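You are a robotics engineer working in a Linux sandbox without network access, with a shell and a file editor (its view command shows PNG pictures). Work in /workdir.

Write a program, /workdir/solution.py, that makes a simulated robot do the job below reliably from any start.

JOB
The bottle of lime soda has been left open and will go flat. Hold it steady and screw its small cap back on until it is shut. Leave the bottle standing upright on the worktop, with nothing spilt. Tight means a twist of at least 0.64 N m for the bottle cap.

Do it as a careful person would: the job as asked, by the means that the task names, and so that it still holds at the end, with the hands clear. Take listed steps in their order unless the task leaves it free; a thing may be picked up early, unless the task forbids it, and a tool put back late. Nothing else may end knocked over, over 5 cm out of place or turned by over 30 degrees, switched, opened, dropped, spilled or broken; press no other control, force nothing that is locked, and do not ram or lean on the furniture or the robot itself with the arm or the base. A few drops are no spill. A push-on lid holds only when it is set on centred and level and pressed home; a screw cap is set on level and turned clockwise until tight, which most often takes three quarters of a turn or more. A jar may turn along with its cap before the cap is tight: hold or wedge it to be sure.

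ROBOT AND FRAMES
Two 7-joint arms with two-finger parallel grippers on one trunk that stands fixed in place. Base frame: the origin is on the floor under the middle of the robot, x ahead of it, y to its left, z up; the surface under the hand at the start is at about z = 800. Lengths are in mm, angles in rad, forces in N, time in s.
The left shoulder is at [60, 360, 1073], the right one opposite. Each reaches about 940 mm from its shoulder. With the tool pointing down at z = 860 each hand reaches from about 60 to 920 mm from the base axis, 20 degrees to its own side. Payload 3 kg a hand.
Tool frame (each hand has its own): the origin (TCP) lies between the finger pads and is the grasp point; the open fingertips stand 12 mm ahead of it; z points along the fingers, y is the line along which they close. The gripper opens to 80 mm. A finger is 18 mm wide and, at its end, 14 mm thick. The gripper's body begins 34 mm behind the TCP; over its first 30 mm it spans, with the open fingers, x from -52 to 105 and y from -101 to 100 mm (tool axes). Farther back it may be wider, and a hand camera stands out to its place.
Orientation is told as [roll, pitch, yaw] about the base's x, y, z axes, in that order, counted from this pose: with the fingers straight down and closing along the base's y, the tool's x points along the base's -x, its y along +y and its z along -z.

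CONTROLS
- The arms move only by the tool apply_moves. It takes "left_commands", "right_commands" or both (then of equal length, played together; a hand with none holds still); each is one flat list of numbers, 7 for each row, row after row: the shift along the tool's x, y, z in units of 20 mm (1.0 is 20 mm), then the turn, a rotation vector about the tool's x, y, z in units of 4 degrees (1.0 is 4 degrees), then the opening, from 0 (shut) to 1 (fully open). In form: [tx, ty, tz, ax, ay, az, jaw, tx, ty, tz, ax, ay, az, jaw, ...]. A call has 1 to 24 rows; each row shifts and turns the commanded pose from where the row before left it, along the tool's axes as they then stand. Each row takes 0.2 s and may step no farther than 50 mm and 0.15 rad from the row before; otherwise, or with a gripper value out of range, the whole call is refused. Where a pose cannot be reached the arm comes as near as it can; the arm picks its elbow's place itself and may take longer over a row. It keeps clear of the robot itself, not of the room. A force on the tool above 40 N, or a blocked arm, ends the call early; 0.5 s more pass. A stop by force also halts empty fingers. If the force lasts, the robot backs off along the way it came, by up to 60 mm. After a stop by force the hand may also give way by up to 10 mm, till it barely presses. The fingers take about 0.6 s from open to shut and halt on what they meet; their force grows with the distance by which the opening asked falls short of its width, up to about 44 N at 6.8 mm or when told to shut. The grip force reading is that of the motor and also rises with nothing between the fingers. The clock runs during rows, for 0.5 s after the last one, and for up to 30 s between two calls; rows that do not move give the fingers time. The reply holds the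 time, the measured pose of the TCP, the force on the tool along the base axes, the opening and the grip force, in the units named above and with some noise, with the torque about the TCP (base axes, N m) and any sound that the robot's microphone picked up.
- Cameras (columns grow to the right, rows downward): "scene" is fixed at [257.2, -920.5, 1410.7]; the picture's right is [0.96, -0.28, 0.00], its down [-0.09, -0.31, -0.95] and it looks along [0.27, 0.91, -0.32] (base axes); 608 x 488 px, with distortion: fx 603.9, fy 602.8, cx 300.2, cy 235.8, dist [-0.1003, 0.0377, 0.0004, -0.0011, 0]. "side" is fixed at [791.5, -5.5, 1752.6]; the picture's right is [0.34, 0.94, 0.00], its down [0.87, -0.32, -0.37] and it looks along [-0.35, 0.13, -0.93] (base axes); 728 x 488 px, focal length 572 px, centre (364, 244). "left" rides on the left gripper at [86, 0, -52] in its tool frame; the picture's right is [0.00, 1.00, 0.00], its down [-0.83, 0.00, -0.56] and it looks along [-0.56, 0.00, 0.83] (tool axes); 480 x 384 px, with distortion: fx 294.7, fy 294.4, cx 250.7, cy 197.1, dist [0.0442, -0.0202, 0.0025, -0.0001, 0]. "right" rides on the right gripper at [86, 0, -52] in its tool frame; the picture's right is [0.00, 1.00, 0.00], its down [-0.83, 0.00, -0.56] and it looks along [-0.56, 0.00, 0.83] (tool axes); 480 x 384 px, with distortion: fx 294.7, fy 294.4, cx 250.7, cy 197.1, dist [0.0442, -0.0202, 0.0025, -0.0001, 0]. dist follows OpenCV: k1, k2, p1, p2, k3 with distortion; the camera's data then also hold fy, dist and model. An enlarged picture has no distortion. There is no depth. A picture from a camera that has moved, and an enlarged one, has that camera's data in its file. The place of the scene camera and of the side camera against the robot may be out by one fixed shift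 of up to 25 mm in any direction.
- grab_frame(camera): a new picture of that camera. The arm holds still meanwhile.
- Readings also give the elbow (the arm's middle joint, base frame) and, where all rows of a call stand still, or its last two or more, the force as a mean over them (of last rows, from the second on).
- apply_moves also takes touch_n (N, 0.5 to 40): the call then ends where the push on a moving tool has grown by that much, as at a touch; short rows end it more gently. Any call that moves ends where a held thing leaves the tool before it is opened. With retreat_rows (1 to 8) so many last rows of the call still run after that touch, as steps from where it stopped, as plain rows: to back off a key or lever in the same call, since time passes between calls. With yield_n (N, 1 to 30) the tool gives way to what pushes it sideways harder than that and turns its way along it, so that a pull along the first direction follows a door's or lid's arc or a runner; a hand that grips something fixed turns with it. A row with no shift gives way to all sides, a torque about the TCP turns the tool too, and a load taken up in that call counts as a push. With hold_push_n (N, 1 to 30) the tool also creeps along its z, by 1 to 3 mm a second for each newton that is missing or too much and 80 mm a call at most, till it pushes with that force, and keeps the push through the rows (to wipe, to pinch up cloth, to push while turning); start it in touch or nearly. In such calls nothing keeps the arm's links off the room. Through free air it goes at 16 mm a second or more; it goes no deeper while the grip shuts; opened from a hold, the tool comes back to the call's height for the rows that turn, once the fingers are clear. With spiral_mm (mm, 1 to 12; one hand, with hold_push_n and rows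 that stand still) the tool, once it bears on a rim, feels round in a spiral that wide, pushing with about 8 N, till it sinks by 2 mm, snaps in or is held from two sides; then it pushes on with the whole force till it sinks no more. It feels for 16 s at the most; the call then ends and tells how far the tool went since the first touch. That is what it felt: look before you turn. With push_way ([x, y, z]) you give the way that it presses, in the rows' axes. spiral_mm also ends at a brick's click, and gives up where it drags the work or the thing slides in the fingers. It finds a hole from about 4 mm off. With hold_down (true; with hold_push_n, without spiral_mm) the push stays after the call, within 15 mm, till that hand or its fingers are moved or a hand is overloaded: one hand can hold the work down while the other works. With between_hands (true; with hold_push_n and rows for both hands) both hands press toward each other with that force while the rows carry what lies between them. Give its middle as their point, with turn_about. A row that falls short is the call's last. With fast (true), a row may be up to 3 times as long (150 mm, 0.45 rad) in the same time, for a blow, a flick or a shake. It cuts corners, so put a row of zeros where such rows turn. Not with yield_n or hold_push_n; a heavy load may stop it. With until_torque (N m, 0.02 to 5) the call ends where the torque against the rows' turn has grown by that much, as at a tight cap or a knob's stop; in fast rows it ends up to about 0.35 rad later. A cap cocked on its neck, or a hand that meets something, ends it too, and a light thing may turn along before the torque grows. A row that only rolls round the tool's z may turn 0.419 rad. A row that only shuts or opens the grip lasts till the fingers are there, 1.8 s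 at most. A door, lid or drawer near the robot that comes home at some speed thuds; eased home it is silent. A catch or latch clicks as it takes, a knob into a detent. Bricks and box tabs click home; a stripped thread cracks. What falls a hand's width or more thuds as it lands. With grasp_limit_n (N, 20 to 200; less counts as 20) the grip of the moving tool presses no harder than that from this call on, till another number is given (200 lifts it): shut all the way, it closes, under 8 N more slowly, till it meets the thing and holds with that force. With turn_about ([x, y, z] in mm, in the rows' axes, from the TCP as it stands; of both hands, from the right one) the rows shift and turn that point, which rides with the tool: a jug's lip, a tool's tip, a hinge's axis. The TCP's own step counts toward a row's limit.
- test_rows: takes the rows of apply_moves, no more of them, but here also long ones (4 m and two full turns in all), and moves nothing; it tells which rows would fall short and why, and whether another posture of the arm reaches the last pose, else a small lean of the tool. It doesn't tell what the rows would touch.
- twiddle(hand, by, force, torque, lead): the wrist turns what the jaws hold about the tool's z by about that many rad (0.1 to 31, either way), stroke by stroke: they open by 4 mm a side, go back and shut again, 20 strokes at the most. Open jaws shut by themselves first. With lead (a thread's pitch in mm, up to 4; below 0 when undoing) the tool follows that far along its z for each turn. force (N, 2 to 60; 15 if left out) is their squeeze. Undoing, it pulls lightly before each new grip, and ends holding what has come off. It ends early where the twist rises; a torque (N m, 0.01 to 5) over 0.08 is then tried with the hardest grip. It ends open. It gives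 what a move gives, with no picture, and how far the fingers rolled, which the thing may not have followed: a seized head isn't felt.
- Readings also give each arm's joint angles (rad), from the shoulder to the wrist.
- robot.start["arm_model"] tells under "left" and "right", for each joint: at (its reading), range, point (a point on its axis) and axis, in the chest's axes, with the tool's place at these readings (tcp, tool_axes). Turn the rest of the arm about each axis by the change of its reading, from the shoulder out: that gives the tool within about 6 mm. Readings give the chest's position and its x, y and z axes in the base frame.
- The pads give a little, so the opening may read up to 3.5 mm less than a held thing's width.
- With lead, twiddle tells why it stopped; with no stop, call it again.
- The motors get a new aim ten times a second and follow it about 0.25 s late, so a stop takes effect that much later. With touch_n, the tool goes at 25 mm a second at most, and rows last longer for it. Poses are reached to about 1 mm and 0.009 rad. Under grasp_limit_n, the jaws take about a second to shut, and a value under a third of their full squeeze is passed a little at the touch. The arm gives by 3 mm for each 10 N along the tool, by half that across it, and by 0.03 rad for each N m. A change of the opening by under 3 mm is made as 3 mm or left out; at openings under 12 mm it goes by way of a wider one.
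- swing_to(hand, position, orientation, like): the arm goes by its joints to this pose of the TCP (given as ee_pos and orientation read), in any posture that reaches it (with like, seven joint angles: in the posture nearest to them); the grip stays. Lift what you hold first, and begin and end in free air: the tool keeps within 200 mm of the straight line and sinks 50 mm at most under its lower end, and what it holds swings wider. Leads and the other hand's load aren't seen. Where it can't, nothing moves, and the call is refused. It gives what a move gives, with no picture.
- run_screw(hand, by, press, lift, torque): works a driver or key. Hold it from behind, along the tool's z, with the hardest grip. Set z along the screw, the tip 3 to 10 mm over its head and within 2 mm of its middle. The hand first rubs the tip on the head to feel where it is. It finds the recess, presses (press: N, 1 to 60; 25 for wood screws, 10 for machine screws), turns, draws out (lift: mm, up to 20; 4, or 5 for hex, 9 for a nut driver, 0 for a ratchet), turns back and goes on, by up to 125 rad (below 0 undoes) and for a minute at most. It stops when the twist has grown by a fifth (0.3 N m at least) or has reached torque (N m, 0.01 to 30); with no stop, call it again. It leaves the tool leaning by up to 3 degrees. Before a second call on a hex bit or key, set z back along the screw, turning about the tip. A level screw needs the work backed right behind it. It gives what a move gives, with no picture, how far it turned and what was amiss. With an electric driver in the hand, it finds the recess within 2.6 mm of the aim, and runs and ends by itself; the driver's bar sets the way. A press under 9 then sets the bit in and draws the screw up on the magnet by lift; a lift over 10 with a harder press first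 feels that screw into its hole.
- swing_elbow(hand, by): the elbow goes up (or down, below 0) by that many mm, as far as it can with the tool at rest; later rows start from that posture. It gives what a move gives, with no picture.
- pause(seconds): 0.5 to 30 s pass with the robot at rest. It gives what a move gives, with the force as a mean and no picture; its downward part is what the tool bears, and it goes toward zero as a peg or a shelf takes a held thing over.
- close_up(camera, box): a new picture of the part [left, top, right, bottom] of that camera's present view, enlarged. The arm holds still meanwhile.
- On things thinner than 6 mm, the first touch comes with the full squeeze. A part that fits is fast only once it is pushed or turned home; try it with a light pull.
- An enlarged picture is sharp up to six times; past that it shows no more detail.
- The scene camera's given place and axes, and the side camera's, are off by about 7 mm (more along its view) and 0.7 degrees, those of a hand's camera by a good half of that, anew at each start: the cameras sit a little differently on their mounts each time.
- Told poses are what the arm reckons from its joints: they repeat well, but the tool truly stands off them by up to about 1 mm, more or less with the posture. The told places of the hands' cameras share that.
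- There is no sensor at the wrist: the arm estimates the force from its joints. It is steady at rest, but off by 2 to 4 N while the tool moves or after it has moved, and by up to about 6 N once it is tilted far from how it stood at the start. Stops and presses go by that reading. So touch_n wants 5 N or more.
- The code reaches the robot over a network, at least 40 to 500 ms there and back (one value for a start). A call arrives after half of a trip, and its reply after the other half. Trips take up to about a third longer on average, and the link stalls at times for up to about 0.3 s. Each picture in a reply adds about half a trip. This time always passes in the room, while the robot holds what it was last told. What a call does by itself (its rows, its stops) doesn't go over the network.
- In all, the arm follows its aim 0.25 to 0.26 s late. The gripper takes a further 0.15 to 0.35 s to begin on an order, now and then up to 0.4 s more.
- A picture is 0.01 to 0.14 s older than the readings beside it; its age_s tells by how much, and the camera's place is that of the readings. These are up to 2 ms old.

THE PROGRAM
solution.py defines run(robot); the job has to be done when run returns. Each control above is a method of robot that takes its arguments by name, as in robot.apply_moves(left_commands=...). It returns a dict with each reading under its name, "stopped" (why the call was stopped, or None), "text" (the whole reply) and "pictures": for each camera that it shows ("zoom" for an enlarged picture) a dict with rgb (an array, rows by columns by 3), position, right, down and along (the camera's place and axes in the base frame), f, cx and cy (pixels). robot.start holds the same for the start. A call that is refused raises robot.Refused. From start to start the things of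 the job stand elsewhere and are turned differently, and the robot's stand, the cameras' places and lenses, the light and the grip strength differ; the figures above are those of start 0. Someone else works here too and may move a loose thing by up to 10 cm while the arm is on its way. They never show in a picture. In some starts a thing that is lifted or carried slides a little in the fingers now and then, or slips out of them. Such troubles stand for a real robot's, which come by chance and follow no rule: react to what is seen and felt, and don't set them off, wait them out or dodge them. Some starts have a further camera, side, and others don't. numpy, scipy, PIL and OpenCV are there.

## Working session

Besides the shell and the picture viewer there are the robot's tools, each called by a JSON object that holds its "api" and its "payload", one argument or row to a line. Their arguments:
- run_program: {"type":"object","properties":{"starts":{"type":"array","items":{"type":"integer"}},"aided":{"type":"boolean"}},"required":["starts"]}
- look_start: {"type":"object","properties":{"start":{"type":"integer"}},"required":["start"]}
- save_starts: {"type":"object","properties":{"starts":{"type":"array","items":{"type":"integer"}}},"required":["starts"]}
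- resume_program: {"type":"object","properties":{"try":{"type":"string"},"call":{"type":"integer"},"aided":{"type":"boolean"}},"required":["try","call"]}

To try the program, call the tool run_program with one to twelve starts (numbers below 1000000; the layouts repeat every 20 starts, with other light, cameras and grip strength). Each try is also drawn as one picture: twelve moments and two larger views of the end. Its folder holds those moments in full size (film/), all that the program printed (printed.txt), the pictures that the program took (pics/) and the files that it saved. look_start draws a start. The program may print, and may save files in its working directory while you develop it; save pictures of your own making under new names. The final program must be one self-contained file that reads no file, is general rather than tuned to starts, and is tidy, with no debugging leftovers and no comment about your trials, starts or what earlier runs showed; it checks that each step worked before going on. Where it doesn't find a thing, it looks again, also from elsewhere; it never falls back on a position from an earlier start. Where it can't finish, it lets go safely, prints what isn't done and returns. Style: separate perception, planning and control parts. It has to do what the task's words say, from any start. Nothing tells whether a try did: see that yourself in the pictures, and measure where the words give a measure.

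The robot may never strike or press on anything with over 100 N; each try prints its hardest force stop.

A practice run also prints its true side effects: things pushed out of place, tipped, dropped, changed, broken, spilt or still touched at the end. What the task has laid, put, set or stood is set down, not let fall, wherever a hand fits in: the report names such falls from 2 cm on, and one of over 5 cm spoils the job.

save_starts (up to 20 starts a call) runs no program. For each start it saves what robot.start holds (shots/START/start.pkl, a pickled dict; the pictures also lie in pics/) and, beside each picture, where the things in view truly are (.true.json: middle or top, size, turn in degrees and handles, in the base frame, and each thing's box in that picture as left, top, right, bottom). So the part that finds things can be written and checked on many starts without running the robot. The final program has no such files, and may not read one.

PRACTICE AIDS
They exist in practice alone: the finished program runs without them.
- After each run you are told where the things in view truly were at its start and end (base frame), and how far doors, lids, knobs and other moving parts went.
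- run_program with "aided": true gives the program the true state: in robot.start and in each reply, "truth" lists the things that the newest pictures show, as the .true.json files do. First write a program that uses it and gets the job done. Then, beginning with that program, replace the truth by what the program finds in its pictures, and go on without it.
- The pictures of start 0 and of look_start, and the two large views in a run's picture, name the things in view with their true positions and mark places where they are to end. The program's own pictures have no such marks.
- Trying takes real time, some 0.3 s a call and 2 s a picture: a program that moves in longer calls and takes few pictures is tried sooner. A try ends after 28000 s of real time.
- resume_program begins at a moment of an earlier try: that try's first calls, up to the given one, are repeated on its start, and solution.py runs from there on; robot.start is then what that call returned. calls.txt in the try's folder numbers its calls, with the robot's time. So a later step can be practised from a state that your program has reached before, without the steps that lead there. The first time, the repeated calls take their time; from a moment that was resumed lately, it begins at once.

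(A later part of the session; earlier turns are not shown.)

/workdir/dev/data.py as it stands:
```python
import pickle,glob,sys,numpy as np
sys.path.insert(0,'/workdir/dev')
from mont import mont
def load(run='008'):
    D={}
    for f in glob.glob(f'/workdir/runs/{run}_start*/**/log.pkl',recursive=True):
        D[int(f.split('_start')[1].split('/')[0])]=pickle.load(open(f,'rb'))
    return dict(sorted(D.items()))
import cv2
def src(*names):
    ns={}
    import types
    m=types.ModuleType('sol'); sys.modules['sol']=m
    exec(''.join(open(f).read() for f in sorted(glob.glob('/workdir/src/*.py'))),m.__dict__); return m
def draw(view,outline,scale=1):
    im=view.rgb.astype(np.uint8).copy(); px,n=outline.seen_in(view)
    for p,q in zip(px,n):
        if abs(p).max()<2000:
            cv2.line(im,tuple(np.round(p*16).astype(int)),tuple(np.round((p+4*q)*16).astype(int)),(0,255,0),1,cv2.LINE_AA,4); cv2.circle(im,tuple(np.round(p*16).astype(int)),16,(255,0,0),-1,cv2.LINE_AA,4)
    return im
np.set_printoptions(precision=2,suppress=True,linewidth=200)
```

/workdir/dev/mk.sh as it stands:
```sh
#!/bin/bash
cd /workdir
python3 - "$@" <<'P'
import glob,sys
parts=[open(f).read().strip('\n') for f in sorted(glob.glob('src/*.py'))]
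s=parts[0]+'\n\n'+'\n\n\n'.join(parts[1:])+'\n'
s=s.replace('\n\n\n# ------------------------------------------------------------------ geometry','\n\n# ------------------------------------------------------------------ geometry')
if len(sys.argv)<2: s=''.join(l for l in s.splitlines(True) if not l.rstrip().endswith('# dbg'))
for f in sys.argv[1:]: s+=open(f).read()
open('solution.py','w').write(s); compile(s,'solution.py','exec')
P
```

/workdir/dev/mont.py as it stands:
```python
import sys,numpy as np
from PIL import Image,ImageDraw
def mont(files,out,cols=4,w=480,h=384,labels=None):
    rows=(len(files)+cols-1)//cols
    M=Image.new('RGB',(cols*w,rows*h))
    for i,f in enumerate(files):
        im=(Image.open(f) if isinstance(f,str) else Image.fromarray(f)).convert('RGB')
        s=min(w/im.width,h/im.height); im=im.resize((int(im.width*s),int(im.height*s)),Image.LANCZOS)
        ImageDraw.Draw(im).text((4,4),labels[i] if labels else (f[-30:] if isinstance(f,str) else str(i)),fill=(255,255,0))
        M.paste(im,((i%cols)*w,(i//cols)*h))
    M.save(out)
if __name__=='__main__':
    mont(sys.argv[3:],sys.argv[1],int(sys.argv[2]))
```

```bash
cd /workdir; ls runs/063_start21302 runs/063_start21302/film; cat runs/063_start21302/printed.txt; cat runs/063_start21302/calls.txt | cut -c1-260 | sed -n 1,200p | grep -n -i -E "left the|slip|thud|sound" ; cat dev/calls.py; cat dev/tail.py
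```

```text
runs/063_start21302:
calls.txt
film
film.png
log.pkl
pics
printed.txt
solution.py

runs/063_start21302/film:
00_0s.png
01_16s.png
02_28s.png
03_45s.png
04_62s.png
05_74s.png
06_92s.png
07_106s.png
08_125s.png
09_149s.png
10_168s.png
11_189s.png
Setback: the right hand was stopped in row 4 (right hand): the held thing left the tool; the commanded pose is now the measured one.
Impasse: the cap is nowhere to be seen.
Not done: the cap is not screwed on tight.
# usage: calls.py RUNDIR first last
from data import *
L=pickle.load(open(f'/workdir/runs/{sys.argv[1]}/log.pkl','rb')); a,b=map(int,sys.argv[2:4]); n=0
for e in L['log']:
    if e['kind']=='fit':
        if a<=n<=b: print('      fit',e['who'][0],e['who'][1],np.round(e['values'],2),round(e['support'],2))
        continue
    n+=1
    if not a<=n<=b: continue
    r,kw=e['reply'],e['kw']; h=kw.get('hand') or ('left' if 'left_commands' in kw else 'right' if 'right_commands' in kw else None)
    who='<'.join([w for w in e['who'] if w not in('call','play','picture','view','<listcomp>','<dictcomp>','attempt','run')][:3])
    if h is None:
        t=r.get('truth') or []; t=t['things'] if isinstance(t,dict) else t
        print(n,e['name'],who,[(x['name'][:8],x['centre'],x['yaw'],x['tilt']) for x in t if 'bottle' in x['name']]); continue
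    print(n,r['time'],h[0],who,len(kw.get(h+'_commands',[]))//7,{k:v for k,v in kw.items() if k not in(h+'_commands','hand','position','orientation','like')},r[h+'_ee_pos'],r[h+'_orientation'],'F',r[h+'_contact_force'],'T',r[h+'_ft_torque'],'w',r[h+'_grip_width'],r[h+'_gripper_force'],('q',np.array(r[h+'_joint angles'])) if len(sys.argv)>4 else '',(r['stopped'] or '')[:110],[l for l in r['text'].split('\n') if 'sound' in l or 'heard' in l or 'micro' in l] or '')


# ---- development logging
import pickle, warnings, traceback, sys
np.set_printoptions(precision=2, suppress=True, linewidth=200)
LOG = []
class Spy:
    def __init__(s, robot):
        s._r = robot; s.start = robot.start; s.Refused = robot.Refused
        if not all(n in (s.start.get('pictures') or {}) for n in HANDS):
            readings = dict(robot.start); pics = {}
            for n in HANDS:
                r = robot.grab_frame(camera=n); pics.update(r['pictures']); readings.update(r)
            readings['pictures'] = pics
            s.start = readings
    def __getattr__(s, name):
        def call(**kw):
            f = sys._getframe(1); who = []
            while f is not None and len(who) < 9:
                who.append(f.f_code.co_name); f = f.f_back
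            r = getattr(s._r, name)(**kw)
            LOG.append(dict(kind='call', name=name, kw=kw, reply=r, who=who))
            return r
        return call
_fit_outline = fit_outline
def fit_outline(view, shape, guess, spread, reach):
    fit = _fit_outline(view, shape, guess, spread, reach)
    f = sys._getframe(1); who = []
    while f is not None and len(who) < 6:
        who.append(f.f_code.co_name); f = f.f_back
    LOG.append(dict(kind='fit', who=who, guess=np.array(guess, float), values=fit.values, support=fit.support, outline=vars(shape(fit.values)), position=view.position, axes=view.axes, tcp=view.tcp, tool=view.tool))
    return fit
_run = run
def run(robot):
    warnings.simplefilter('ignore')
    try:
        _run(Spy(robot))
    except Exception:
        traceback.print_exc(file=sys.stdout)
    pickle.dump(dict(start=robot.start, log=LOG), open('log.pkl', 'wb'))
```

```bash
cd /workdir; grep -l -E "left the|slipp|slid out" runs/*/printed.txt | wc -l; grep -h -E "Setback" runs/0[3-6]*/printed.txt | cut -c1-140 | sort | uniq -c | sort -rn | head -40
```

```text
14
     26 Setback: the cap doesn't lie where it did.
      8 Setback: the cap is not surely tight.
      4 Setback: the right hand was stopped in row 5 (right hand): the held thing left the tool; the commanded pose is now the measured one.
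      4 Setback: the right hand was stopped in row 4 (right hand): the held thing left the tool; the commanded pose is now the measured one.
      4 Setback: the bottle doesn't stand where it did.
      4 Setback: FAULT after seating.
      3 Setback: the right hand was stopped in row 10 (right hand): the held thing left the tool; the commanded pose is now the measured one.
      2 <run_path>.Setback: the cap is not between the fingers
      2     raise Setback("the cap is not between the fingers")
      1 Setback: the right hand was stopped in row 9 (right hand): the held thing left the tool; the commanded pose is now the measured one.
      1 Setback: the right hand was stopped in row 8 (right hand): the held thing left the tool; the commanded pose is now the measured one.
      1 Setback: the right hand was stopped in row 7 (right hand): the held thing left the tool; the commanded pose is now the measured one.
      1 Setback: the left hand was stopped in row 1 (left hand): the held thing left the tool; the commanded pose is now the measured one.
      1 Setback: the left hand fell short of its aim.
      1 Setback: the gripped bottle's neck doesn't show.
```

```bash
cd /workdir; python3 dev/calls.py 063_start21302 1 200 2>&1 | grep -v "fit " | cut -c1-300 | grep -n -B14 -A12 "held thing"; grep -l "held thing" runs/*/printed.txt
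```

```text
57-57 59.8 l grip<grip_bottle<hold_bottle 1 {} [665.7, 76.9, 887.4] [-2.932, 1.571, -0.752] F [-0.8, -3.1, -1.1] T [-0.09, -0.4, 0.24] w 56.3 23.2   
58-58 62.5 r swing<approach_cap<pick_cap 0 {} [677.1, -131.2, 1219.9] [0.0, -0.002, 0.354] F [0.6, 0.2, 0.9] T [-0.09, -0.05, -0.03] w 80.0 0.1   
59-59 64.1 r move<approach_cap<pick_cap 5 {} [676.4, -132.8, 1064.5] [0.002, -0.003, 0.352] F [0.1, 0.4, 0.2] T [0.12, 0.0, 0.03] w 80.0 0.0   
60-60 65.5 r move<approach_cap<pick_cap 4 {} [677.1, -131.9, 934.7] [0.002, -0.003, 0.352] F [0.4, -0.3, 0.6] T [0.08, -0.05, -0.11] w 80.0 0.1   
61-61 pause settle<close_up<approach_cap []
62-62 close_up part_view<close_up<approach_cap []
63-63 68.2 r move<approach_cap<pick_cap 3 {} [680.5, -129.2, 854.6] [0.002, -0.003, 0.352] F [0.6, -0.2, 0.6] T [0.03, 0.04, 0.12] w 80.0 0.0   
64-64 pause settle<close_up<approach_cap []
65-65 close_up part_view<close_up<approach_cap []
66-66 71.1 r move<grip_cap<pick_cap 4 {} [680.1, -130.7, 822.9] [0.002, -0.003, 0.352] F [1.3, 0.9, 1.2] T [-0.03, 0.19, 0.08] w 80.0 0.1   
67-67 72.3 r feel<grip_cap<pick_cap 3 {'touch_n': 6.0} [679.2, -129.5, 814.0] [0.0, -0.003, 0.352] F [0.7, 0.9, 1.6] T [-0.09, 0.01, 0.21] w 80.0 0.1   
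68-68 74.1 r grip<shut_on_cap<grip_cap 1 {'grasp_limit_n': 200.0} [679.3, -129.6, 814.2] [0.002, -0.003, 0.352] F [0.6, 0.9, 1.7] T [-0.07, 0.0, 0.21] w 30.1 47.5   
69-69 75.0 r grip<shut_on_cap<grip_cap 1 {} [679.3, -129.6, 814.2] [0.0, -0.003, 0.352] F [0.1, 0.8, 2.8] T [-0.06, 0.01, 0.22] w 30.1 48.1   
70-70 77.6 r move<draw_back<hover_over_neck 10 {} [679.2, -129.8, 1064.4] [0.002, -0.002, 0.352] F [0.8, 1.6, -0.1] T [-0.35, 0.03, -0.1] w 30.1 47.9   
71:71 78.7 r move<hover_over_neck<seat_cap 8 {} [675.8, -51.5, 1064.1] [-0.005, 0.007, 0.456] F [0.6, 0.6, 1.6] T [-0.03, -0.25, 0.0] w 0.0 34.6  stopped in row 4 (right hand): the held thing left the tool; the commanded pose is now the measured one ['heard: thud']
72-72 80.3 r grip<stand_back<advance 1 {'grasp_limit_n': 200.0} [675.3, -51.6, 1064.0] [-0.003, 0.005, 0.456] F [0.5, 0.0, 0.8] T [0.01, -0.18, -0.04] w 79.6 0.1   ['heard: thud']
73-73 81.2 r grip<stand_back<advance 1 {} [675.3, -51.6, 1064.0] [-0.003, 0.005, 0.456] F [0.5, 0.0, 0.8] T [0.01, -0.18, -0.04] w 79.6 0.1   
74-74 82.8 r move<rise<swing 5 {} [675.5, -52.0, 1220.3] [-0.003, 0.005, 0.456] F [0.9, 1.3, -0.5] T [-0.09, -0.1, 0.0] w 79.6 0.0   
75-75 85.7 r swing<wait_at<stand_back 0 {} [419.9, -439.9, 1220.0] [-0.003, 0.0, 0.004] F [0.9, 0.3, 1.4] T [0.07, -0.03, 0.01] w 79.6 0.1   
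76-76 86.9 l grip<release_bottle<back_off 1 {'grasp_limit_n': 200.0} [665.4, 77.3, 887.4] [-2.786, 1.57, -0.606] F [-1.5, -2.4, -1.8] T [-0.12, -0.48, 0.09] w 80.0 0.1   
77-77 87.8 l grip<release_bottle<back_off 1 {} [665.4, 77.3, 887.4] [-2.822, 1.571, -0.64] F [-1.3, -2.2, -1.8] T [-0.13, -0.46, 0.06] w 80.0 0.1   
78-78 89.0 l move<drags_bottle<<genexpr> 3 {} [648.1, 102.4, 887.5] [-2.796, 1.571, -0.614] F [-1.9, -2.0, -1.8] T [-0.19, -0.41, 0.21] w 80.0 0.0   
79-79 pause settle<close_up<measure_bottle []
80-80 close_up part_view<close_up<measure_bottle []
81-81 91.8 l move<back_off<stand_back 3 {} [619.2, 142.6, 887.6] [-2.817, 1.571, -0.635] F [-0.4, -3.6, -1.2] T [-0.15, -0.32, 0.16] w 80.0 0.0   
82-82 94.1 l move<draw_back<rise 8 {} [618.5, 142.8, 1063.5] [-2.967, 1.571, -0.785] F [-2.5, -0.4, -2.9] T [-0.31, -0.44, 0.09] w 80.0 0.1   
83-83 95.8 l move<rise<stand_back 5 {} [618.7, 143.7, 1220.1] [-2.604, 1.571, -0.426] F [-1.5, -1.2, -0.4] T [-0.17, -0.39, 0.07] w 80.0 0.0   
runs/019_start10/printed.txt
runs/019_start9/printed.txt
runs/026_start3/printed.txt
runs/028_start3/printed.txt
runs/029_start3/printed.txt
runs/033_start27/printed.txt
runs/035_start52/printed.txt
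runs/035_start53/printed.txt
runs/036_start13116/printed.txt
runs/036_start2106/printed.txt
runs/036_start5415/printed.txt
runs/062_start2106/printed.txt
runs/063_start21302/printed.txt
runs/063_start22009/printed.txt
```

View /workdir/runs/063_start21302/film.png

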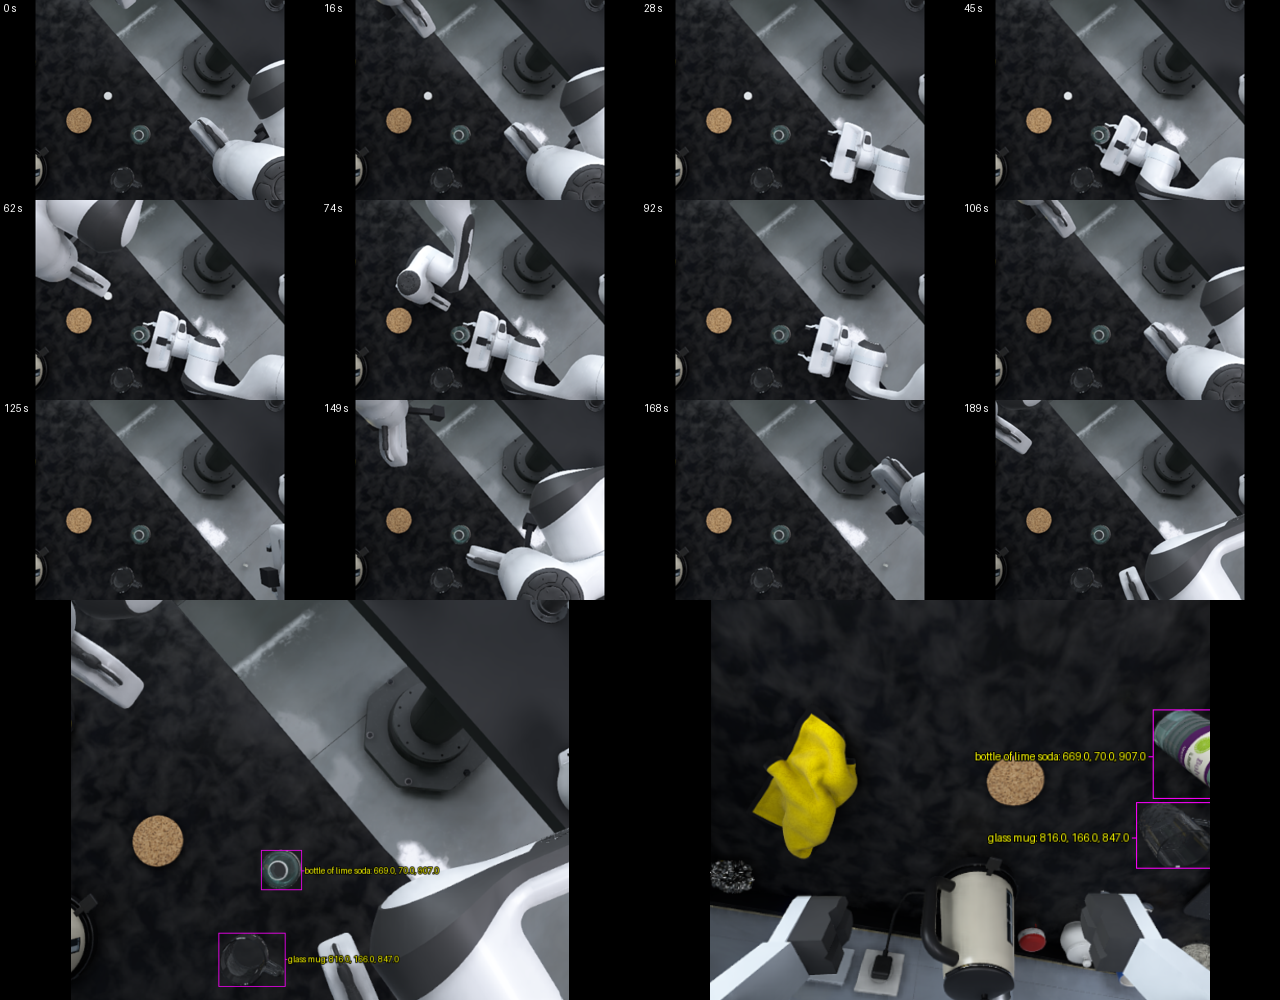

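```bash
cd /workdir; cat > dev/w4.py <<'E'
import pickle,glob,sys,numpy as np,os
sys.path.insert(0,'/workdir/dev')
from data import *
np.set_printoptions(precision=1,suppress=True,linewidth=200)
for f in sorted(glob.glob('/workdir/runs/*/printed.txt')):
    if 'held thing' not in open(f).read(): continue
    d=os.path.dirname(f)
    if not os.path.exists(d+'/log.pkl'): print(d,'no log'); continue
    L=pickle.load(open(d+'/log.pkl','rb'))['log']
    prev=None
    for i,e in enumerate(L):
        if e['kind']!='call': continue
        r=e['reply']
        if r.get('stopped') and 'held thing' in r['stopped']:
            h='left' if 'left_commands' in e['kw'] else 'right'
            rows=np.array(e['kw'][h+'_commands']).reshape(-1,7)
            p=np.array(r[h+'_ee_pos']); p0=np.array(prev[h+'_ee_pos'])
            nxt=[x for x in L[i:] if x['kind']=='fit' and 'fit_loose_cap' in x['who'][:2] and x['support']>0.8]
            v=nxt[0]['values'] if nxt else None
            print(os.path.basename(d),[w for w in e['who'] if w not in('call','play')][:3],'at',p,'went',p-p0,'stride %.0f'%(20*np.linalg.norm(rows[0,:3])),'-> ',None if v is None else (np.array(v), np.array(v[:2])-p[:2]))
        if 'left_ee_pos' in r: prev=r
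E
python3 dev/w4.py; sed -n 1,80p src/40_things.py | head -5; grep -n "def fit_loose_cap" -A28 src/40_things.py
```

```text
019_start10 ['move', 'hover_over_neck', 'seat_cap'] at [ 628.5   60.2 1063.7] went [-50.6 141.    0.1] stride 24 ->  None
019_start9 ['move', 'draw_back', 'hover_over_neck'] at [ 729.4  -79.4 1062.8] went [ -0.6   0.4 247.8] stride 25 ->  None
026_start3 ['move', 'draw_back', 'hover_over_neck'] at [729.1 -79.8 905.2] went [-0.4  0.1 90.9] stride 25 ->  None
026_start3 ['move', 'put_cap_down', 'make_room'] at [ 710.5 -140.5  963.3] went [   0.6   -0.8 -100.5] stride 33 ->  None
026_start3 ['move', 'draw_back', 'hover_over_neck'] at [ 691.7 -138.3  903.8] went [-0.2 -0.3 89.6] stride 25 ->  None
028_start3 ['move', 'put_cap_down', 'prepare_cap'] at [ 694.6 -200.1 1064.8] went [ 18.8 -76.2   0.1] stride 23 ->  (array([579.3,  21.4,   0. ]), array([-115.3,  221.5]))
028_start3 ['move', 'hover_over_neck', 'seat_cap'] at [ 644.     2.1 1064.5] went [ -14.3 -127.1    0.7] stride 23 ->  (array([622.9,   3.8,   0. ]), array([-21.1,   1.7]))
029_start3 ['move', 'draw_back', 'hover_over_neck'] at [ 729.1  -80.1 1064.3] went [ -0.6   0.1 250.3] stride 23 ->  None
033_start27 ['move', 'draw_back', 'hover_over_neck'] at [ 730.  -130.4  999.1] went [  0.    0.1 184.6] stride 25 ->  (array([ 729.4, -132. ,    0. ]), array([-0.6, -1.6]))
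033_start27 ['move', 'hover_over_neck', 'seat_cap'] at [ 695.   -48.8 1064.5] went [-34.7  80.9   0.6] stride 23 ->  (array([706.3, -72.2,   0. ]), array([ 11.3, -23.4]))
033_start27 ['move', 'draw_back', 'hover_over_neck'] at [ 705.2  -72.4 1064.3] went [ -0.8  -0.4 250. ] stride 25 ->  (array([652.6, -87.2,   0. ]), array([-52.6, -14.8]))
/workdir/runs/035_start52 no log
/workdir/runs/035_start53 no log
/workdir/runs/036_start13116 no log
/workdir/runs/036_start2106 no log
/workdir/runs/036_start5415 no log
062_start2106 ['move', 'stand_bottle', 'carry_bottle'] at [870.7 151.6 964.7] went [ 0.2 -0.2  1.4] stride 3 ->  (array([727.8, -28.4,   0. ]), array([-142.9, -180. ]))
063_start21302 ['move', 'hover_over_neck', 'seat_cap'] at [ 675.8  -51.5 1064.1] went [-3.4 78.3 -0.3] stride 25 ->  None
063_start22009 ['move', 'hover_over_neck', 'seat_cap'] at [ 683.5   -8.6 1064.3] went [-45.4  71.   -0.6] stride 24 ->  (array([718.7, -54.8,   0. ]), array([ 35.2, -46.2]))
# ------------------------------------------------------------------ perception: the things

def finger_outline(width):
    """The edges of the white plates on the fingers at that opening, in the tool frame."""
    front, tip, heel = 9.0, 10.4, -5.2
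112:def fit_loose_cap(view, guess, reach):
113-    """Fits a LooseCap to its silhouette, which doesn't tell its ends apart: they stay as in the guess."""
114-    seen = guess.facing(view.position)
115-
116-    def cap_of(values):
117-        return LooseCap(at_height(values, guess.place[2]), turn(UP, values[2]) @ seen.crown)
118-
119-    def shape(values):
120-        edge, own = cap_of(values).frame()
121-        return cap_outline((view.position - edge) @ own).placed(edge, own)
122-
123-    fit = fit_outline(view, shape, [guess.place[0], guess.place[1], 0.0], [reach, reach, 0.3], reach)
124-    cap = cap_of(fit.values)
125-    return Fit(LooseCap(cap.place, cap.crown * (seen.crown @ guess.crown)), fit.support)
126-
127-
128-def with_ends_told(view, cap):
129-    """The cap the right way round: its open end shows as a bright rim round a darker hollow."""
130-    seen = cap.facing(view.position)
131-    edge, own = seen.frame()
132-
133-    def brightness(radii):
134-        angles = np.linspace(0, 2 * np.pi, 36)
135-        rings = [arc_edge(radius, CAP_HEIGHT, angles, (0, 0)).placed(edge, own) for radius in radii]
136-        return np.array([sample(view.channels, ring.channel, view.project(ring.points)) for ring in rings])
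137-
138-    rim, inside = brightness((13.5, 14.2, 14.9)).max(axis=0), brightness((5.0, 8.0, 11.0)).mean(axis=0)
139-    print("hollow %.2f" % np.mean(inside / rim), "cos %.2f" % (seen.crown @ unit(view.position - seen.middle)))  # dbg
140-    return LooseCap(cap.place, -seen.crown) if np.mean(inside / rim) < 0.88 else seen
```

```bash
cd /workdir; dev/mk.sh; cmp solution.py dev/solution_v063.py && echo same; awk 'length>120' solution.py | wc -l; grep -n -i -E "dbg|pickle|open\(|truth|aided" solution.py; sed -n 1,290p solution.py
```

```text
same
0
"""Screws the cap back onto an open soda bottle with two arms.

One hand holds the bottle from the side, and first brings it within the other arm's reach if need be.
The other hand picks the cap up from above, sets it on the neck and turns it until the twist shows it tight.
The parts of this file: dimensions, geometry, perception, planning, control, and the job's steps.
Lengths are in mm, angles in rad, forces in N and torques in N m; places are in the base frame.
"""
from dataclasses import dataclass

import cv2
import numpy as np
from scipy import ndimage
from scipy.optimize import least_squares
from scipy.spatial.transform import Rotation

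# ------------------------------------------------------------------ dimensions

WORKTOP = 800.0                 # its rough height; each thing's own height is taken from the pictures
HANDS = ("left", "right")

# The bottle, with heights counted from its foot. The ring is the white one that stays on the neck.
BOTTLE_RADIUS, BOTTLE_HEIGHT = 32.0, 214.0
BOTTLE_FACETS = 12              # its wall is not quite round to the touch
LABEL_RADIUS = 32.3
LABEL_BANDS = ((81.2, 95.4), (137.1, 142.3))
RING_OUTER, RING_INNER, RING_LOW, RING_TOP = 15.2, 13.1, 195.2, 198.7

# The cap, with heights counted from its open edge. Its top edge is rounded, so its outline is a little lower.
CAP_RADIUS, CAP_HEIGHT = 15.7, 16.0
CAP_CROWN_RADIUS, CAP_CROWN_HEIGHT = 15.35, 15.5
CAP_BELOW = 14.4                # its open edge, from the TCP of a hand whose fingertips just clear the worktop
CAP_SEATED, CAP_SHUT = 206.5, 201.0     # its open edge over the bottle's foot: just set on, and screwed down
THREAD_LEAD = 3.3
TIGHT = 0.64

# ------------------------------------------------------------------ geometry

UP = np.array([0.0, 0.0, 1.0])
FINGERS_DOWN = np.diag([-1.0, 1.0, -1.0])


def unit(v):
    return v / np.linalg.norm(v, axis=-1, keepdims=True)


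def turn(axis, angle):
    """The matrix of a turn about a unit axis."""
    x, y, z = axis
    k = np.array([[0.0, -z, y], [z, 0.0, -x], [-y, x, 0.0]])
    return np.eye(3) + np.sin(angle) * k + (1.0 - np.cos(angle)) * k @ k


def levelling(axis):
    """The matrix of the least turn that sets a nearly upright axis upright."""
    return Rotation.from_rotvec(np.cross(axis, UP)).as_matrix()


def bearing(v):
    return float(np.arctan2(v[1], v[0]))


def way(heading):
    return np.array([np.cos(heading), np.sin(heading), 0.0])


def wrapped(angle):
    return np.arctan2(np.sin(angle), np.cos(angle))


def at_height(place, z):
    return np.array([place[0], place[1], z], float)


def apart(a, b):
    """The distance between places, seen from above."""
    return np.linalg.norm(np.asarray(a)[..., :2] - np.asarray(b)[..., :2], axis=-1)


def axes_of(orientation):
    """The tool's axes for a roll, pitch and yaw."""
    return Rotation.from_euler("xyz", orientation).as_matrix() @ FINGERS_DOWN


def orientation_of(axes):
    """The roll, pitch and yaw of the tool's axes; with the fingers level, where they are ambiguous, the roll is 0."""
    spin = axes @ FINGERS_DOWN
    upright = np.hypot(spin[2, 1], spin[2, 2])
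    roll = np.arctan2(spin[2, 1], spin[2, 2]) if upright > 1e-6 else 0.0
    yaw = bearing(np.cross(spin @ turn([1.0, 0.0, 0.0], -roll)[:, 1], UP))
    return [float(roll), float(np.arctan2(-spin[2, 0], upright)), float(yaw)]


def from_above(heading, lean=0.0):
    """Tool axes with the fingers down, or leaning forward, and the camera looking toward the heading."""
    return turn(UP, heading) @ turn([0.0, 1.0, 0.0], -lean) @ FINGERS_DOWN


def from_side(heading):
    """Tool axes with the fingers level toward the heading and the camera on top."""
    return np.column_stack([UP, np.cross(way(heading), UP), way(heading)])


# ------------------------------------------------------------------ perception: pictures and outlines

WHITE, PURPLE = 0, 1


@dataclass
class Mount:
    """A hand camera's place, and its right, down and along as rows, in the tool frame."""
    position: np.ndarray
    axes: np.ndarray

    @staticmethod
    def as_told(picture, tcp, tool):
        axes = Rotation.from_matrix([picture["right"], picture["down"], picture["along"]]).as_matrix()
        return Mount((np.array(picture["position"]) - tcp) @ tool, axes @ tool)

    def corrected(self, error):
        """The mount after a shift and a turn, both in the camera's axes."""
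        return Mount(self.position + error[:3] @ self.axes, Rotation.from_rotvec(error[3:]).as_matrix() @ self.axes)


class View:
    """A picture from a hand's camera, with the poses of the tool and of the camera."""

    def __init__(self, picture, mount, tcp, tool):
        self.rgb = np.asarray(picture["rgb"], np.float32)
        self.tcp, self.tool = tcp, tool
        self.position, self.axes = tcp + tool @ mount.position, mount.axes @ tool.T
        self.focal = np.array([picture["f"], picture.get("fy", picture["f"])], float)
        self.centre = np.array([picture["cx"], picture["cy"]], float)
        self.dist = np.asarray(picture.get("dist", np.zeros(5)), float)
        self.size = np.array(self.rgb.shape[1::-1])
        red, green, blue = cv2.split(cv2.GaussianBlur(self.rgb, (0, 0), 1.0))
        self.channels = np.stack([self.rgb.min(axis=2),
                                  400.0 * (np.minimum(red, blue) - green) / (red + green + blue + 40.0)])

    def project(self, points):
        """Columns and rows of points; those behind the camera fall far outside the picture."""
        local = (np.asarray(points, float) - self.position) @ self.axes.T
        depth = np.maximum(local[..., 2], 1e-3)
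        x, y = np.clip(local[..., 0] / depth, -9, 9), np.clip(local[..., 1] / depth, -9, 9)
        k1, k2, p1, p2, k3 = self.dist
        r2 = np.minimum(x * x + y * y, 1.5)
        radial = 1.0 + k1 * r2 + k2 * r2 ** 2 + k3 * r2 ** 3
        bent = np.stack([x * radial + 2 * p1 * x * y + p2 * (r2 + 2 * x * x),
                         y * radial + 2 * p2 * x * y + p1 * (r2 + 2 * y * y)], axis=-1)
        return np.where(local[..., 2:] > 1.0, bent * self.focal + self.centre, -1e4)

    def on_level(self, pixel, z):
        """Where the ray through a pixel meets the height z, or None."""
        flat = (np.asarray(pixel, float) - self.centre) / self.focal
        x, y = cv2.undistortPoints(flat.reshape(1, 1, 2), np.eye(3), self.dist)[0, 0]
        ray = np.array([x, y, 1.0]) @ self.axes
        reach = (z - self.position[2]) / ray[2] if abs(ray[2]) > 0.05 else -1.0
        return self.position + reach * ray if reach > 0 else None

    def shows(self, pixels, border=3):
        return np.all((pixels >= border) & (pixels < self.size - border), axis=-1)

    def pixels_per_mm(self, point):
        return self.focal[0] / max((point - self.position) @ self.axes[2], 1.0)


@dataclass
class Outline:
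    """Points on a thing's edges, the edges' directions, points on their stronger side, and the channel to use."""
    points: np.ndarray
    tangents: np.ndarray
    inner: np.ndarray
    channel: np.ndarray

    @staticmethod
    def join(*parts):
        return Outline(*(np.concatenate([getattr(part, name) for part in parts])
                         for name in ("points", "tangents", "inner", "channel")))

    def placed(self, origin, axes=np.eye(3)):
        return Outline(self.points @ axes.T + origin, self.tangents @ axes.T,
                       self.inner @ axes.T + origin, self.channel)

    def seen_in(self, view):
        """The points' pixels and the unit normals toward the stronger side."""
        pixels = view.project(self.points)
        along = view.project(self.points + 0.1 * self.tangents) - pixels
        normals = along[:, ::-1] * [1.0, -1.0] / (np.linalg.norm(along, axis=1, keepdims=True) + 1e-9)
        side = np.sum(normals * (view.project(self.inner) - pixels), axis=1)
        return pixels, normals * np.where(side < 0, -1.0, 1.0)[:, None]


def line_edge(start, end, inward, count, channel=WHITE):
    points = np.linspace(start, end, count)
    tangent = unit(np.subtract(end, start, dtype=float))
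    return Outline(points, np.tile(tangent, (count, 1)), points + inward, np.full(count, channel))


def arc_edge(radius, z, angles, inward, channel=WHITE):
    """Part of a circle about the z axis; inward is the step (outward, up) to the stronger side."""
    out = np.column_stack([np.cos(angles), np.sin(angles), np.zeros(len(angles))])
    points = radius * out + z * UP
    return Outline(points, np.cross(UP, out), points + inward[0] * out + inward[1] * UP,
                   np.full(len(angles), channel))


def flank_edges(radius, low, high, eye, count, channel=WHITE):
    """The two sides of a cylinder about the z axis, as seen from the eye."""
    half = np.arccos(min(radius / max(np.hypot(eye[0], eye[1]), 1e-6), 1.0))
    outs = [way(bearing(eye) + side * half) for side in (-1, 1)]
    return Outline.join(*(line_edge(radius * out + low * UP, radius * out + high * UP, -out, count, channel)
                          for out in outs))


@dataclass
class Fit:
    """What was fitted, and the share of its edge points that the picture bears out."""
    values: object
    support: float


def best_fit(fits):
    return max(fits, key=lambda fit: fit.support)


def sample(layers, channel, pixels):
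    index = np.broadcast_to(channel.reshape((-1,) + (1,) * (pixels.ndim - 2)), pixels.shape[:-1])
    return ndimage.map_coordinates(layers, [index, pixels[..., 1], pixels[..., 0]], order=1, mode="nearest")


def slope_across(view, channel, pixels, normals, blur):
    """How fast each point's channel rises along its normal, at an array of pixels for each point."""
    layers = ndimage.gaussian_filter(view.channels, (0, blur, blur))
    step = normals[:, None, :]
    rise = sample(layers, channel, pixels + step) - sample(layers, channel, pixels - step)
    return rise * view.shows(pixels)


def best_overlay(view, outline, reach):
    """The outline's pixels, shifted by up to reach mm and scaled a little so as to lie best on the edges."""
    pixels, normals = outline.seen_in(view)
    reach = reach * view.pixels_per_mm(outline.points.mean(axis=0))
    stride = max(reach / 20.0, 1.0)
    steps = np.arange(-reach, reach + 0.1, stride)
    shifts = np.stack(np.meshgrid(steps, steps), axis=-1).reshape(-1, 1, 2)
    middle = pixels.mean(axis=0)
    trials = np.concatenate([middle + scale * (pixels - middle) + shifts for scale in np.linspace(0.91, 1.09, 7)])
    slope = slope_across(view, outline.channel, trials.transpose(1, 0, 2), normals, max(stride, 1.2))
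    return trials[np.argmax(np.tanh(slope / 15.0).sum(axis=0))]


def nearest_edges(view, channel, pixels, normals, reach):
    """For each point, the distance along its normal to the clearest edge within reach, and that edge's slope."""
    steps = np.arange(-reach, reach + 0.01, 0.25)
    slope = slope_across(view, channel, pixels[:, None] + steps[:, None] * normals[:, None], normals, 1.0)
    peak = np.zeros(slope.shape, bool)
    peak[:, 1:-1] = (slope[:, 1:-1] >= slope[:, :-2]) & (slope[:, 1:-1] > slope[:, 2:])
    best = np.argmax(slope * peak * np.exp(-0.5 * (steps / reach) ** 2), axis=1)
    return steps[best], (slope * peak)[np.arange(len(best)), best]


def fit_outline(view, shape, guess, spread, reach):
    """Fits shape(values), an Outline, to the edges in a view.

    The values start at guess and are held to it as far as spread says; the outline may lie off by reach mm.
    """
    guess, spread = np.asarray(guess, float), np.asarray(spread, float)
    outline = shape(guess)
    pixels, normals = best_overlay(view, outline, reach), outline.seen_in(view)[1]
    values = guess
    for search, softness in ((6.0, 50.0), (6.0, 1.5), (4.0, 1.0), (2.5, 0.7)):
        offset, slope = nearest_edges(view, outline.channel, pixels, normals, search)
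        edges = pixels + offset[:, None] * normals
        weights = np.sqrt(np.clip(slope / 20.0, 0.0, 1.0))

        def cost(trial):
            miss = np.sum((view.project(shape(trial).points) - edges) * normals, axis=1)
            return np.concatenate([weights * softness * np.arctan(miss / softness), (trial - guess) / spread])

        values = least_squares(cost, values, x_scale=spread, max_nfev=15).x
        pixels, normals = shape(values).seen_in(view)
    slack = max(1.5, 0.45 * view.pixels_per_mm(outline.points.mean(axis=0)))
    borne_out = (np.abs(np.sum((pixels - edges) * normals, axis=1)) < slack) & (slope > 4.0)
    return Fit(values, float(borne_out.mean()))


# ------------------------------------------------------------------ perception: the things

def finger_outline(width):
    """The edges of the white plates on the fingers at that opening, in the tool frame."""
    front, tip, heel = 9.0, 10.4, -5.2
```

```bash
cd /workdir; sed -n 290,640p solution.py
```

```text
    front, tip, heel = 9.0, 10.4, -5.2
    inner, outer, step, knee = width / 2 + np.array([9.1, 14.0, 7.7, 15.4])
    return Outline.join(*(edge for s in (-1.0, 1.0) for edge in (
        line_edge([front, s * inner, heel + 2], [front, s * inner, tip - 1.5], [0, s, 0], 14),
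        line_edge([front, s * outer, heel + 2], [front, s * outer, tip - 3], [0, -s, 0], 10),
        line_edge([front, s * (inner + 1.2), tip], [front, s * (outer - 2), tip], [0, 0, -1], 6),
        line_edge([front - 2, s * step, heel], [3 - front, s * step, heel], [0, s, 0], 12),
        line_edge([front, s * (knee + 1), heel - 1.5], [front, s * (knee + 4.7), heel - 7], [0, -s, 0], 8))))


def cap_outline(eye):
    """The silhouette of a cap whose open edge is centred on the origin; eye is the camera in that frame."""
    half = np.arccos(min(CAP_RADIUS / max(np.hypot(eye[0], eye[1]), 1e-6), 1.0))
    near = bearing(eye) + np.linspace(-1, 1, 24) * (half - 0.15)
    far = bearing(eye) + np.pi + np.linspace(-1, 1, 28) * (np.pi - half - 0.1)
    return Outline.join(arc_edge(CAP_RADIUS, 0.0, near, (-1.0, 0.5)),
                        arc_edge(CAP_CROWN_RADIUS, CAP_CROWN_HEIGHT, far, (-1.0, -0.5)),
                        flank_edges(CAP_RADIUS, 3.0, 12.0, eye, 6))


def ring_outline(eye, whole):
    """The edges of the neck's ring, seen from above; unless whole, only the half that a cap over it leaves."""
    near = bearing(eye) + np.linspace(-1.3, 1.3, 24)
    parts = [arc_edge(RING_OUTER, RING_LOW, near, (-1.0, 0.5)), arc_edge(RING_INNER, RING_TOP, near, (1.0, 0.0))]
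    if whole:
        parts.append(arc_edge(RING_OUTER, RING_TOP, bearing(eye) + np.linspace(1.6, 2 * np.pi - 1.6, 28), (-1, -0.5)))
    return Outline.join(*parts)


def label_outline(eye):
    """The edges of the label's purple bands and of its white middle, for a bottle whose foot is at the origin."""
    near = bearing(eye) + np.linspace(-1.1, 1.1, 13)
    parts = [flank_edges(LABEL_RADIUS, LABEL_BANDS[0][1] + 4, LABEL_BANDS[1][0] - 4, eye, 10),
             flank_edges(LABEL_RADIUS, LABEL_BANDS[0][0] + 3, LABEL_BANDS[0][1] - 3, eye, 4, PURPLE)]
    for low, high in LABEL_BANDS:
        parts += [arc_edge(LABEL_RADIUS, low, near, (0.0, 1.0), PURPLE),
                  arc_edge(LABEL_RADIUS, high, near, (0.0, -1.0), PURPLE)]
    return Outline.join(*parts)


def fit_mount_error(view, width):
    """The shift and turn by which a camera sits off from the view's pose, judged by the open fingers in it."""
    fingers = finger_outline(width)

    def shape(error):
        spin = Rotation.from_rotvec(error[3:] @ view.axes).as_matrix()
        seen_tcp = view.position + spin @ (view.tcp - view.position - error[:3] @ view.axes)
        return fingers.placed(seen_tcp, spin @ view.tool)

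    spread = [3.0, 3.0, 4.0, 0.008, 0.008, 0.012]
    return best_fit(fit_outline(view, shape, ahead * np.eye(6)[2], spread, 12.0) for ahead in (0.0, -10.0, 10.0))


def fit_upright(view, outline, place, rise, reach):
    """Fits the place of an upright round thing, given as outline(eye); its height may be off by about rise."""
    return fit_outline(view, lambda at: outline(view.position - at).placed(at), place, [reach, reach, rise], reach)


def fit_neck(view, foot, whole=False):
    return fit_upright(view, lambda eye: ring_outline(eye, whole), foot, 0.02, 6.0)


def fit_capped_neck(view, foot):
    """Fits x and y of the neck, and the height of the cap's open edge over the bottle's foot."""
    def shape(values):
        neck = np.array([values[0], values[1], foot[2]])
        edge = neck + values[2] * UP
        ring = arc_edge(RING_OUTER, RING_LOW, bearing(view.position - neck) + np.linspace(-1.2, 1.2, 30), (-1.0, 0.5))
        return Outline.join(ring.placed(neck), cap_outline(view.position - edge).placed(edge))

    return best_fit(fit_outline(view, shape, [foot[0], foot[1], height], [6.0, 6.0, 2.0], 8.0)
                    for height in (CAP_SHUT, CAP_SEATED))


@dataclass
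class LooseCap:
    """A cap on the worktop: the place under its middle, and the way that its closed end faces."""
    place: np.ndarray
    crown: np.ndarray

    @property
    def is_flat(self):
        return abs(self.crown[2]) > 0.5

    @property
    def is_upright(self):
        return self.crown[2] > 0.5

    @property
    def middle(self):
        return self.place + (CAP_HEIGHT / 2 if self.is_flat else CAP_RADIUS) * UP

    def facing(self, eye):
        """The same cap, taken to have its closed end toward the eye."""
        return LooseCap(self.place, self.crown * np.copysign(1.0, self.crown @ (eye - self.middle)))

    def frame(self):
        """The middle of its open edge, and its axes."""
        across = np.array([0.0, 1.0, 0.0]) if self.is_flat else np.cross(UP, self.crown)
        own = np.column_stack([np.cross(across, self.crown), across, self.crown])
        return self.middle - CAP_HEIGHT / 2 * self.crown, own

    def points(self, margin=0.0):
        edge, own = self.frame()
        return cylinder_points(-margin * UP, CAP_RADIUS + margin, CAP_HEIGHT + 2 * margin) @ own.T + edge


def fit_loose_cap(view, guess, reach):
    """Fits a LooseCap to its silhouette, which doesn't tell its ends apart: they stay as in the guess."""
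    seen = guess.facing(view.position)

    def cap_of(values):
        return LooseCap(at_height(values, guess.place[2]), turn(UP, values[2]) @ seen.crown)

    def shape(values):
        edge, own = cap_of(values).frame()
        return cap_outline((view.position - edge) @ own).placed(edge, own)

    fit = fit_outline(view, shape, [guess.place[0], guess.place[1], 0.0], [reach, reach, 0.3], reach)
    cap = cap_of(fit.values)
    return Fit(LooseCap(cap.place, cap.crown * (seen.crown @ guess.crown)), fit.support)


def with_ends_told(view, cap):
    """The cap the right way round: its open end shows as a bright rim round a darker hollow."""
    seen = cap.facing(view.position)
    edge, own = seen.frame()

    def brightness(radii):
        angles = np.linspace(0, 2 * np.pi, 36)
        rings = [arc_edge(radius, CAP_HEIGHT, angles, (0, 0)).placed(edge, own) for radius in radii]
        return np.array([sample(view.channels, ring.channel, view.project(ring.points)) for ring in rings])

    rim, inside = brightness((13.5, 14.2, 14.9)).max(axis=0), brightness((5.0, 8.0, 11.0)).mean(axis=0)
    return LooseCap(cap.place, -seen.crown) if np.mean(inside / rim) < 0.88 else seen


@dataclass
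class HeldCap:
    """Where the middle of a held cap's open edge lies in the tool frame, and its tilt about the line of the grip."""
    x: float
    y: float
    z: float
    tilt: float

    def edge(self, tcp, axes):
        return tcp + axes @ [self.x, self.y, self.z]

    def axes(self, axes):
        return axes @ turn([0.0, 1.0, 0.0], self.tilt) @ FINGERS_DOWN

    def pose_at(self, edge, heading):
        """The tool's pose that holds the cap level there."""
        axes = from_above(heading) @ turn([0.0, 1.0, 0.0], -self.tilt)
        return edge - axes @ [self.x, self.y, self.z], axes


def fit_held_cap(view):
    def shape(values):
        cap = HeldCap(*values)
        edge, own = cap.edge(view.tcp, view.tool), cap.axes(view.tool)
        return cap_outline((view.position - edge) @ own).placed(edge, own)

    return fit_outline(view, shape, [0.0, 0.0, CAP_BELOW, 0.0], [3.0, 1.0, 2.0, 0.1], 6.0)


@dataclass
class HeldBottle:
    """A bottle in a level hand, in the tool frame: the point that it swings about, and the middle of its ring."""
    pivot: np.ndarray
    ring: np.ndarray

    @property
    def axis(self):
        return unit(self.ring - self.pivot)

    @property
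    def length(self):
        return np.linalg.norm(self.ring - self.pivot)


def fit_held_bottle(view, held):
    """Fits the middle of the ring, for a bottle that may have slid down in the fingers and swung between them."""
    def shape(ring):
        own = levelling(view.tool @ unit(ring - held.pivot)).T
        foot = view.tcp + view.tool @ ring - RING_TOP * own[:, 2]
        return ring_outline((view.position - foot) @ own, True).placed(foot, own)

    fits = []
    for slide in (0.0, 7.0, 14.0):
        fits.append(fit_outline(view, shape, held.ring - slide * held.axis, [5.0, 5.0, 5.0], 10.0))
        if fits[-1].support > 0.8:
            break
    return best_fit(fits)


def spot_bottle(view):
    """The foot of the place on the worktop that best explains the purple in a picture, or None."""
    purple = view.channels[PURPLE]
    rows, columns = np.nonzero(ndimage.binary_opening(purple > np.median(purple) + 25.0, np.ones((2, 2))))
    feet = []
    for index in np.linspace(0, len(rows) - 1, min(len(rows), 60)).astype(int):
        point = view.on_level((columns[index], rows[index]), WORKTOP + np.mean(LABEL_BANDS[0]))
        if point is not None:
            facing = bearing(point - view.position)
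            feet += [at_height(point + LABEL_RADIUS * way(facing + side), WORKTOP) for side in (-0.8, 0.0, 0.8)]
    if not feet:
        return None
    feet = np.array(feet)
    toward = np.arctan2(*(view.position - feet)[:, 1::-1].T)[:, None] + np.linspace(-1.0, 1.0, 7)
    wall = feet[:, None] + LABEL_RADIUS * np.stack([np.cos(toward), np.sin(toward), 0 * toward], axis=-1)

    def purple_at(z):
        pixels = view.project(wall + z * UP)
        values = sample(view.channels, np.full(len(feet), PURPLE), pixels) - np.median(purple)
        return np.mean(np.clip(values / 40.0, 0.0, 1.0) * view.shows(pixels), axis=1)

    lower, upper = (purple_at(np.mean(band)) for band in LABEL_BANDS)
    score = lower + 0.7 * upper - purple_at(np.mean(LABEL_BANDS) + 4.0) - purple_at(LABEL_BANDS[0][0] - 14.0)
    return feet[np.argmax(score)] if score.max() > 0.45 else None


def silhouette(view, points, grow=0):
    """A mask of the pixels within the points' convex hull."""
    mask = np.zeros(view.rgb.shape[:2], np.uint8)
    pixels = view.project(points)
    pixels = pixels[np.all(np.abs(pixels) < 5000, axis=1)].astype(np.int32)
    if len(pixels) > 2:
        cv2.fillConvexPoly(mask, cv2.convexHull(pixels), 1)
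    return cv2.dilate(mask, np.ones((2 * grow + 1, 2 * grow + 1), np.uint8)) > 0


def cylinder_points(foot, radius, height):
    rim = arc_edge(radius, 0.0, np.linspace(0, 2 * np.pi, 24, endpoint=False), (0, 0)).points + foot
    return np.concatenate([rim, rim + height * UP])


def bottle_mask(view, foot):
    return silhouette(view, np.concatenate([cylinder_points(foot, BOTTLE_RADIUS + 4, 165.0),
                                            cylinder_points(foot, RING_OUTER + 4, BOTTLE_HEIGHT)]), 5)


def finger_mask(view):
    """A mask of the pixels that the hand's own open fingers take up."""
    corners = np.array([[x, y, z] for x in (-12, 12) for y, z in ((37, 14), (57, 14), (37, -30), (80, -30))], float)
    return np.any([silhouette(view, corners * [1, s, 1] @ view.tool.T + view.tcp, 7) for s in (-1, 1)], axis=0)


def cap_guesses(view, blob, pixel):
    """The caps that would look most like a blob round that pixel, one flat and some on their sides, and how like."""
    scored = []
    for crown in [UP] + [way(heading) for heading in np.radians(np.arange(0.0, 180.0, 15.0))]:
        middle = view.on_level(pixel, LooseCap(WORKTOP * UP, crown).middle[2])
        if middle is None or np.linalg.norm(middle - view.position) > 1000.0:
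            return [], 0.0
        cap = LooseCap(at_height(middle, WORKTOP), crown)
        expected = silhouette(view, cap.points())
        scored.append((np.sum(expected & blob) / np.sum(expected | blob), cap))
    scored[1:] = sorted(scored[1:], key=lambda entry: -entry[0])[:4]
    return [cap for _, cap in scored], max(overlap for overlap, _ in scored)


def spot_caps(view, hidden):
    """For each white blob of about the cap's size, the likeliest first, the guesses of how the cap lies there."""
    white = cv2.GaussianBlur(view.channels[WHITE], (0, 0), 1.0)
    ground = float(np.percentile(white, 35))
    found = []
    for threshold in (ground + 30.0, ground + 60.0, ground + 100.0):
        _, labels, stats, middles = cv2.connectedComponentsWithStats((white > threshold).astype(np.uint8))
        areas = stats[:, cv2.CC_STAT_AREA]
        for index in np.flatnonzero((areas >= 40) & (areas < 3000)):
            blob = labels == index
            colour = view.rgb[blob].mean(axis=0)
            if colour.min() > 0.68 * colour.max() and hidden[blob].mean() < 0.6:
                found.append(cap_guesses(view, blob, middles[index]))
    spots = []
    for guesses, overlap in sorted(found, key=lambda entry: -entry[1]):
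        if overlap > 0.58 and all(apart(guesses[0].place, other[0].place) > CAP_RADIUS for other in spots):
            spots.append(guesses)
    return spots


def busy_pixels(view, valid):
    """A mask of what is not bare worktop: brighter, coloured, or with fine edges as clear glass has."""
    soft = cv2.GaussianBlur(view.rgb, (0, 0), 1.5)
    shade = soft.mean(axis=2)
    ground = np.median(soft[valid & (shade <= np.percentile(shade[valid], 70))], axis=0)
    tone = np.log((soft + 0.5 * ground + 8.0) / (1.5 * ground + 8.0))
    unlike = (tone.mean(axis=2) > 0.75) | (np.ptp(tone, axis=2) > 0.35)
    grey = np.log(view.rgb.mean(axis=2) + 0.5 * ground.mean() + 5.0)
    detail = cv2.GaussianBlur(grey, (0, 0), 0.9) - cv2.GaussianBlur(grey, (0, 0), 1.8)
    energy = np.sqrt(cv2.GaussianBlur(detail ** 2, (0, 0), 2.5))
    grain, marbling = 1.75 * np.median(energy[valid & ~unlike]), 0.013
    edgy = (energy > np.hypot(grain, marbling)) & valid
    span = 2 * int(0.05 * view.focal[0]) + 1
    disc = cv2.getStructuringElement(cv2.MORPH_ELLIPSE, (span, span))
    padded = np.pad(edgy.astype(np.uint8), span)
    return unlike | (cv2.morphologyEx(padded, cv2.MORPH_CLOSE, disc)[span:-span, span:-span] > 0)


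class WorktopMap:
    """Where the worktop is bare and where something stands on it, the bottle and the cap aside."""
    CELL = 5.0
    CORNER = np.array([300.0, -700.0])
    SHAPE = (180, 280)

    def __init__(self, views, bottle, cap):
        cells = np.stack(np.indices(self.SHAPE), axis=-1) * self.CELL + self.CORNER
        cells = np.concatenate([cells, np.full(self.SHAPE + (1,), WORKTOP)], axis=-1)
        seen, busy = np.zeros(self.SHAPE), np.zeros(self.SHAPE)
        for view in views:
            valid = ~finger_mask(view) & ~bottle_mask(view, bottle)
            pixels = view.project(cells)
            column, row = np.moveaxis(np.clip(np.round(pixels), 0, view.size - 1).astype(int), -1, 0)
            usable = view.shows(pixels, 8) & valid[row, column]
            seen += usable
            busy += usable & busy_pixels(view, valid)[row, column]
        taken = ndimage.binary_opening(busy > 0.55 * seen)
        if cap is not None:
            taken &= apart(cells, cap.place) > 45.0
        bare = ~taken & ((seen > 0) | (apart(cells, bottle) < 130.0))
        labels, _ = ndimage.label(ndimage.binary_opening(bare, iterations=2))
        bare = labels == np.argmax(np.bincount(labels[labels > 0], minlength=2))
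        hull = np.zeros(self.SHAPE, np.uint8)
        cv2.fillConvexPoly(hull, cv2.convexHull(np.argwhere(bare & (seen > 0))[:, ::-1].astype(np.int32)), 1)
        behind_edge = np.maximum.accumulate(hull, axis=0) > 0
        things = taken & ndimage.binary_erosion(behind_edge, iterations=5, border_value=1)
        self._room = ndimage.distance_transform_edt(bare & behind_edge) * self.CELL
        self._gap = ndimage.distance_transform_edt(~things) * self.CELL

    def _read(self, table, places):
        index = (np.asarray(places, float)[..., :2] - self.CORNER) / self.CELL
        return ndimage.map_coordinates(table, np.moveaxis(np.atleast_2d(index), -1, 0), order=1, mode="nearest")

    def room(self, places):
        """The radius of bare worktop around each place."""
        return self._read(self._room, places)

    def gap(self, places):
        """The distance from each place to the nearest thing on the worktop."""
        return self._read(self._gap, places)


# ------------------------------------------------------------------ planning

TRAVEL_HEIGHT = WORKTOP + 420.0     # for the TCP; clear of all that stands on the worktop
THING_HEIGHT = 100.0                # taken for every thing on the map
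HOLD_HEIGHT, CARRY_HEIGHT = 88.0, 138.0     # where the bottle is gripped: below the turning hand, or above things
BOTTLE_AHEAD = 8.5                  # of the TCP; deeper in the hand, the thin wall may jam on the fingers
SIDE_STANDOFF = 160.0               # where the approach to the bottle begins
CARRY_LEG = 22.0                    # so short that a bottle whose foot drags all the way still doesn't topple
```

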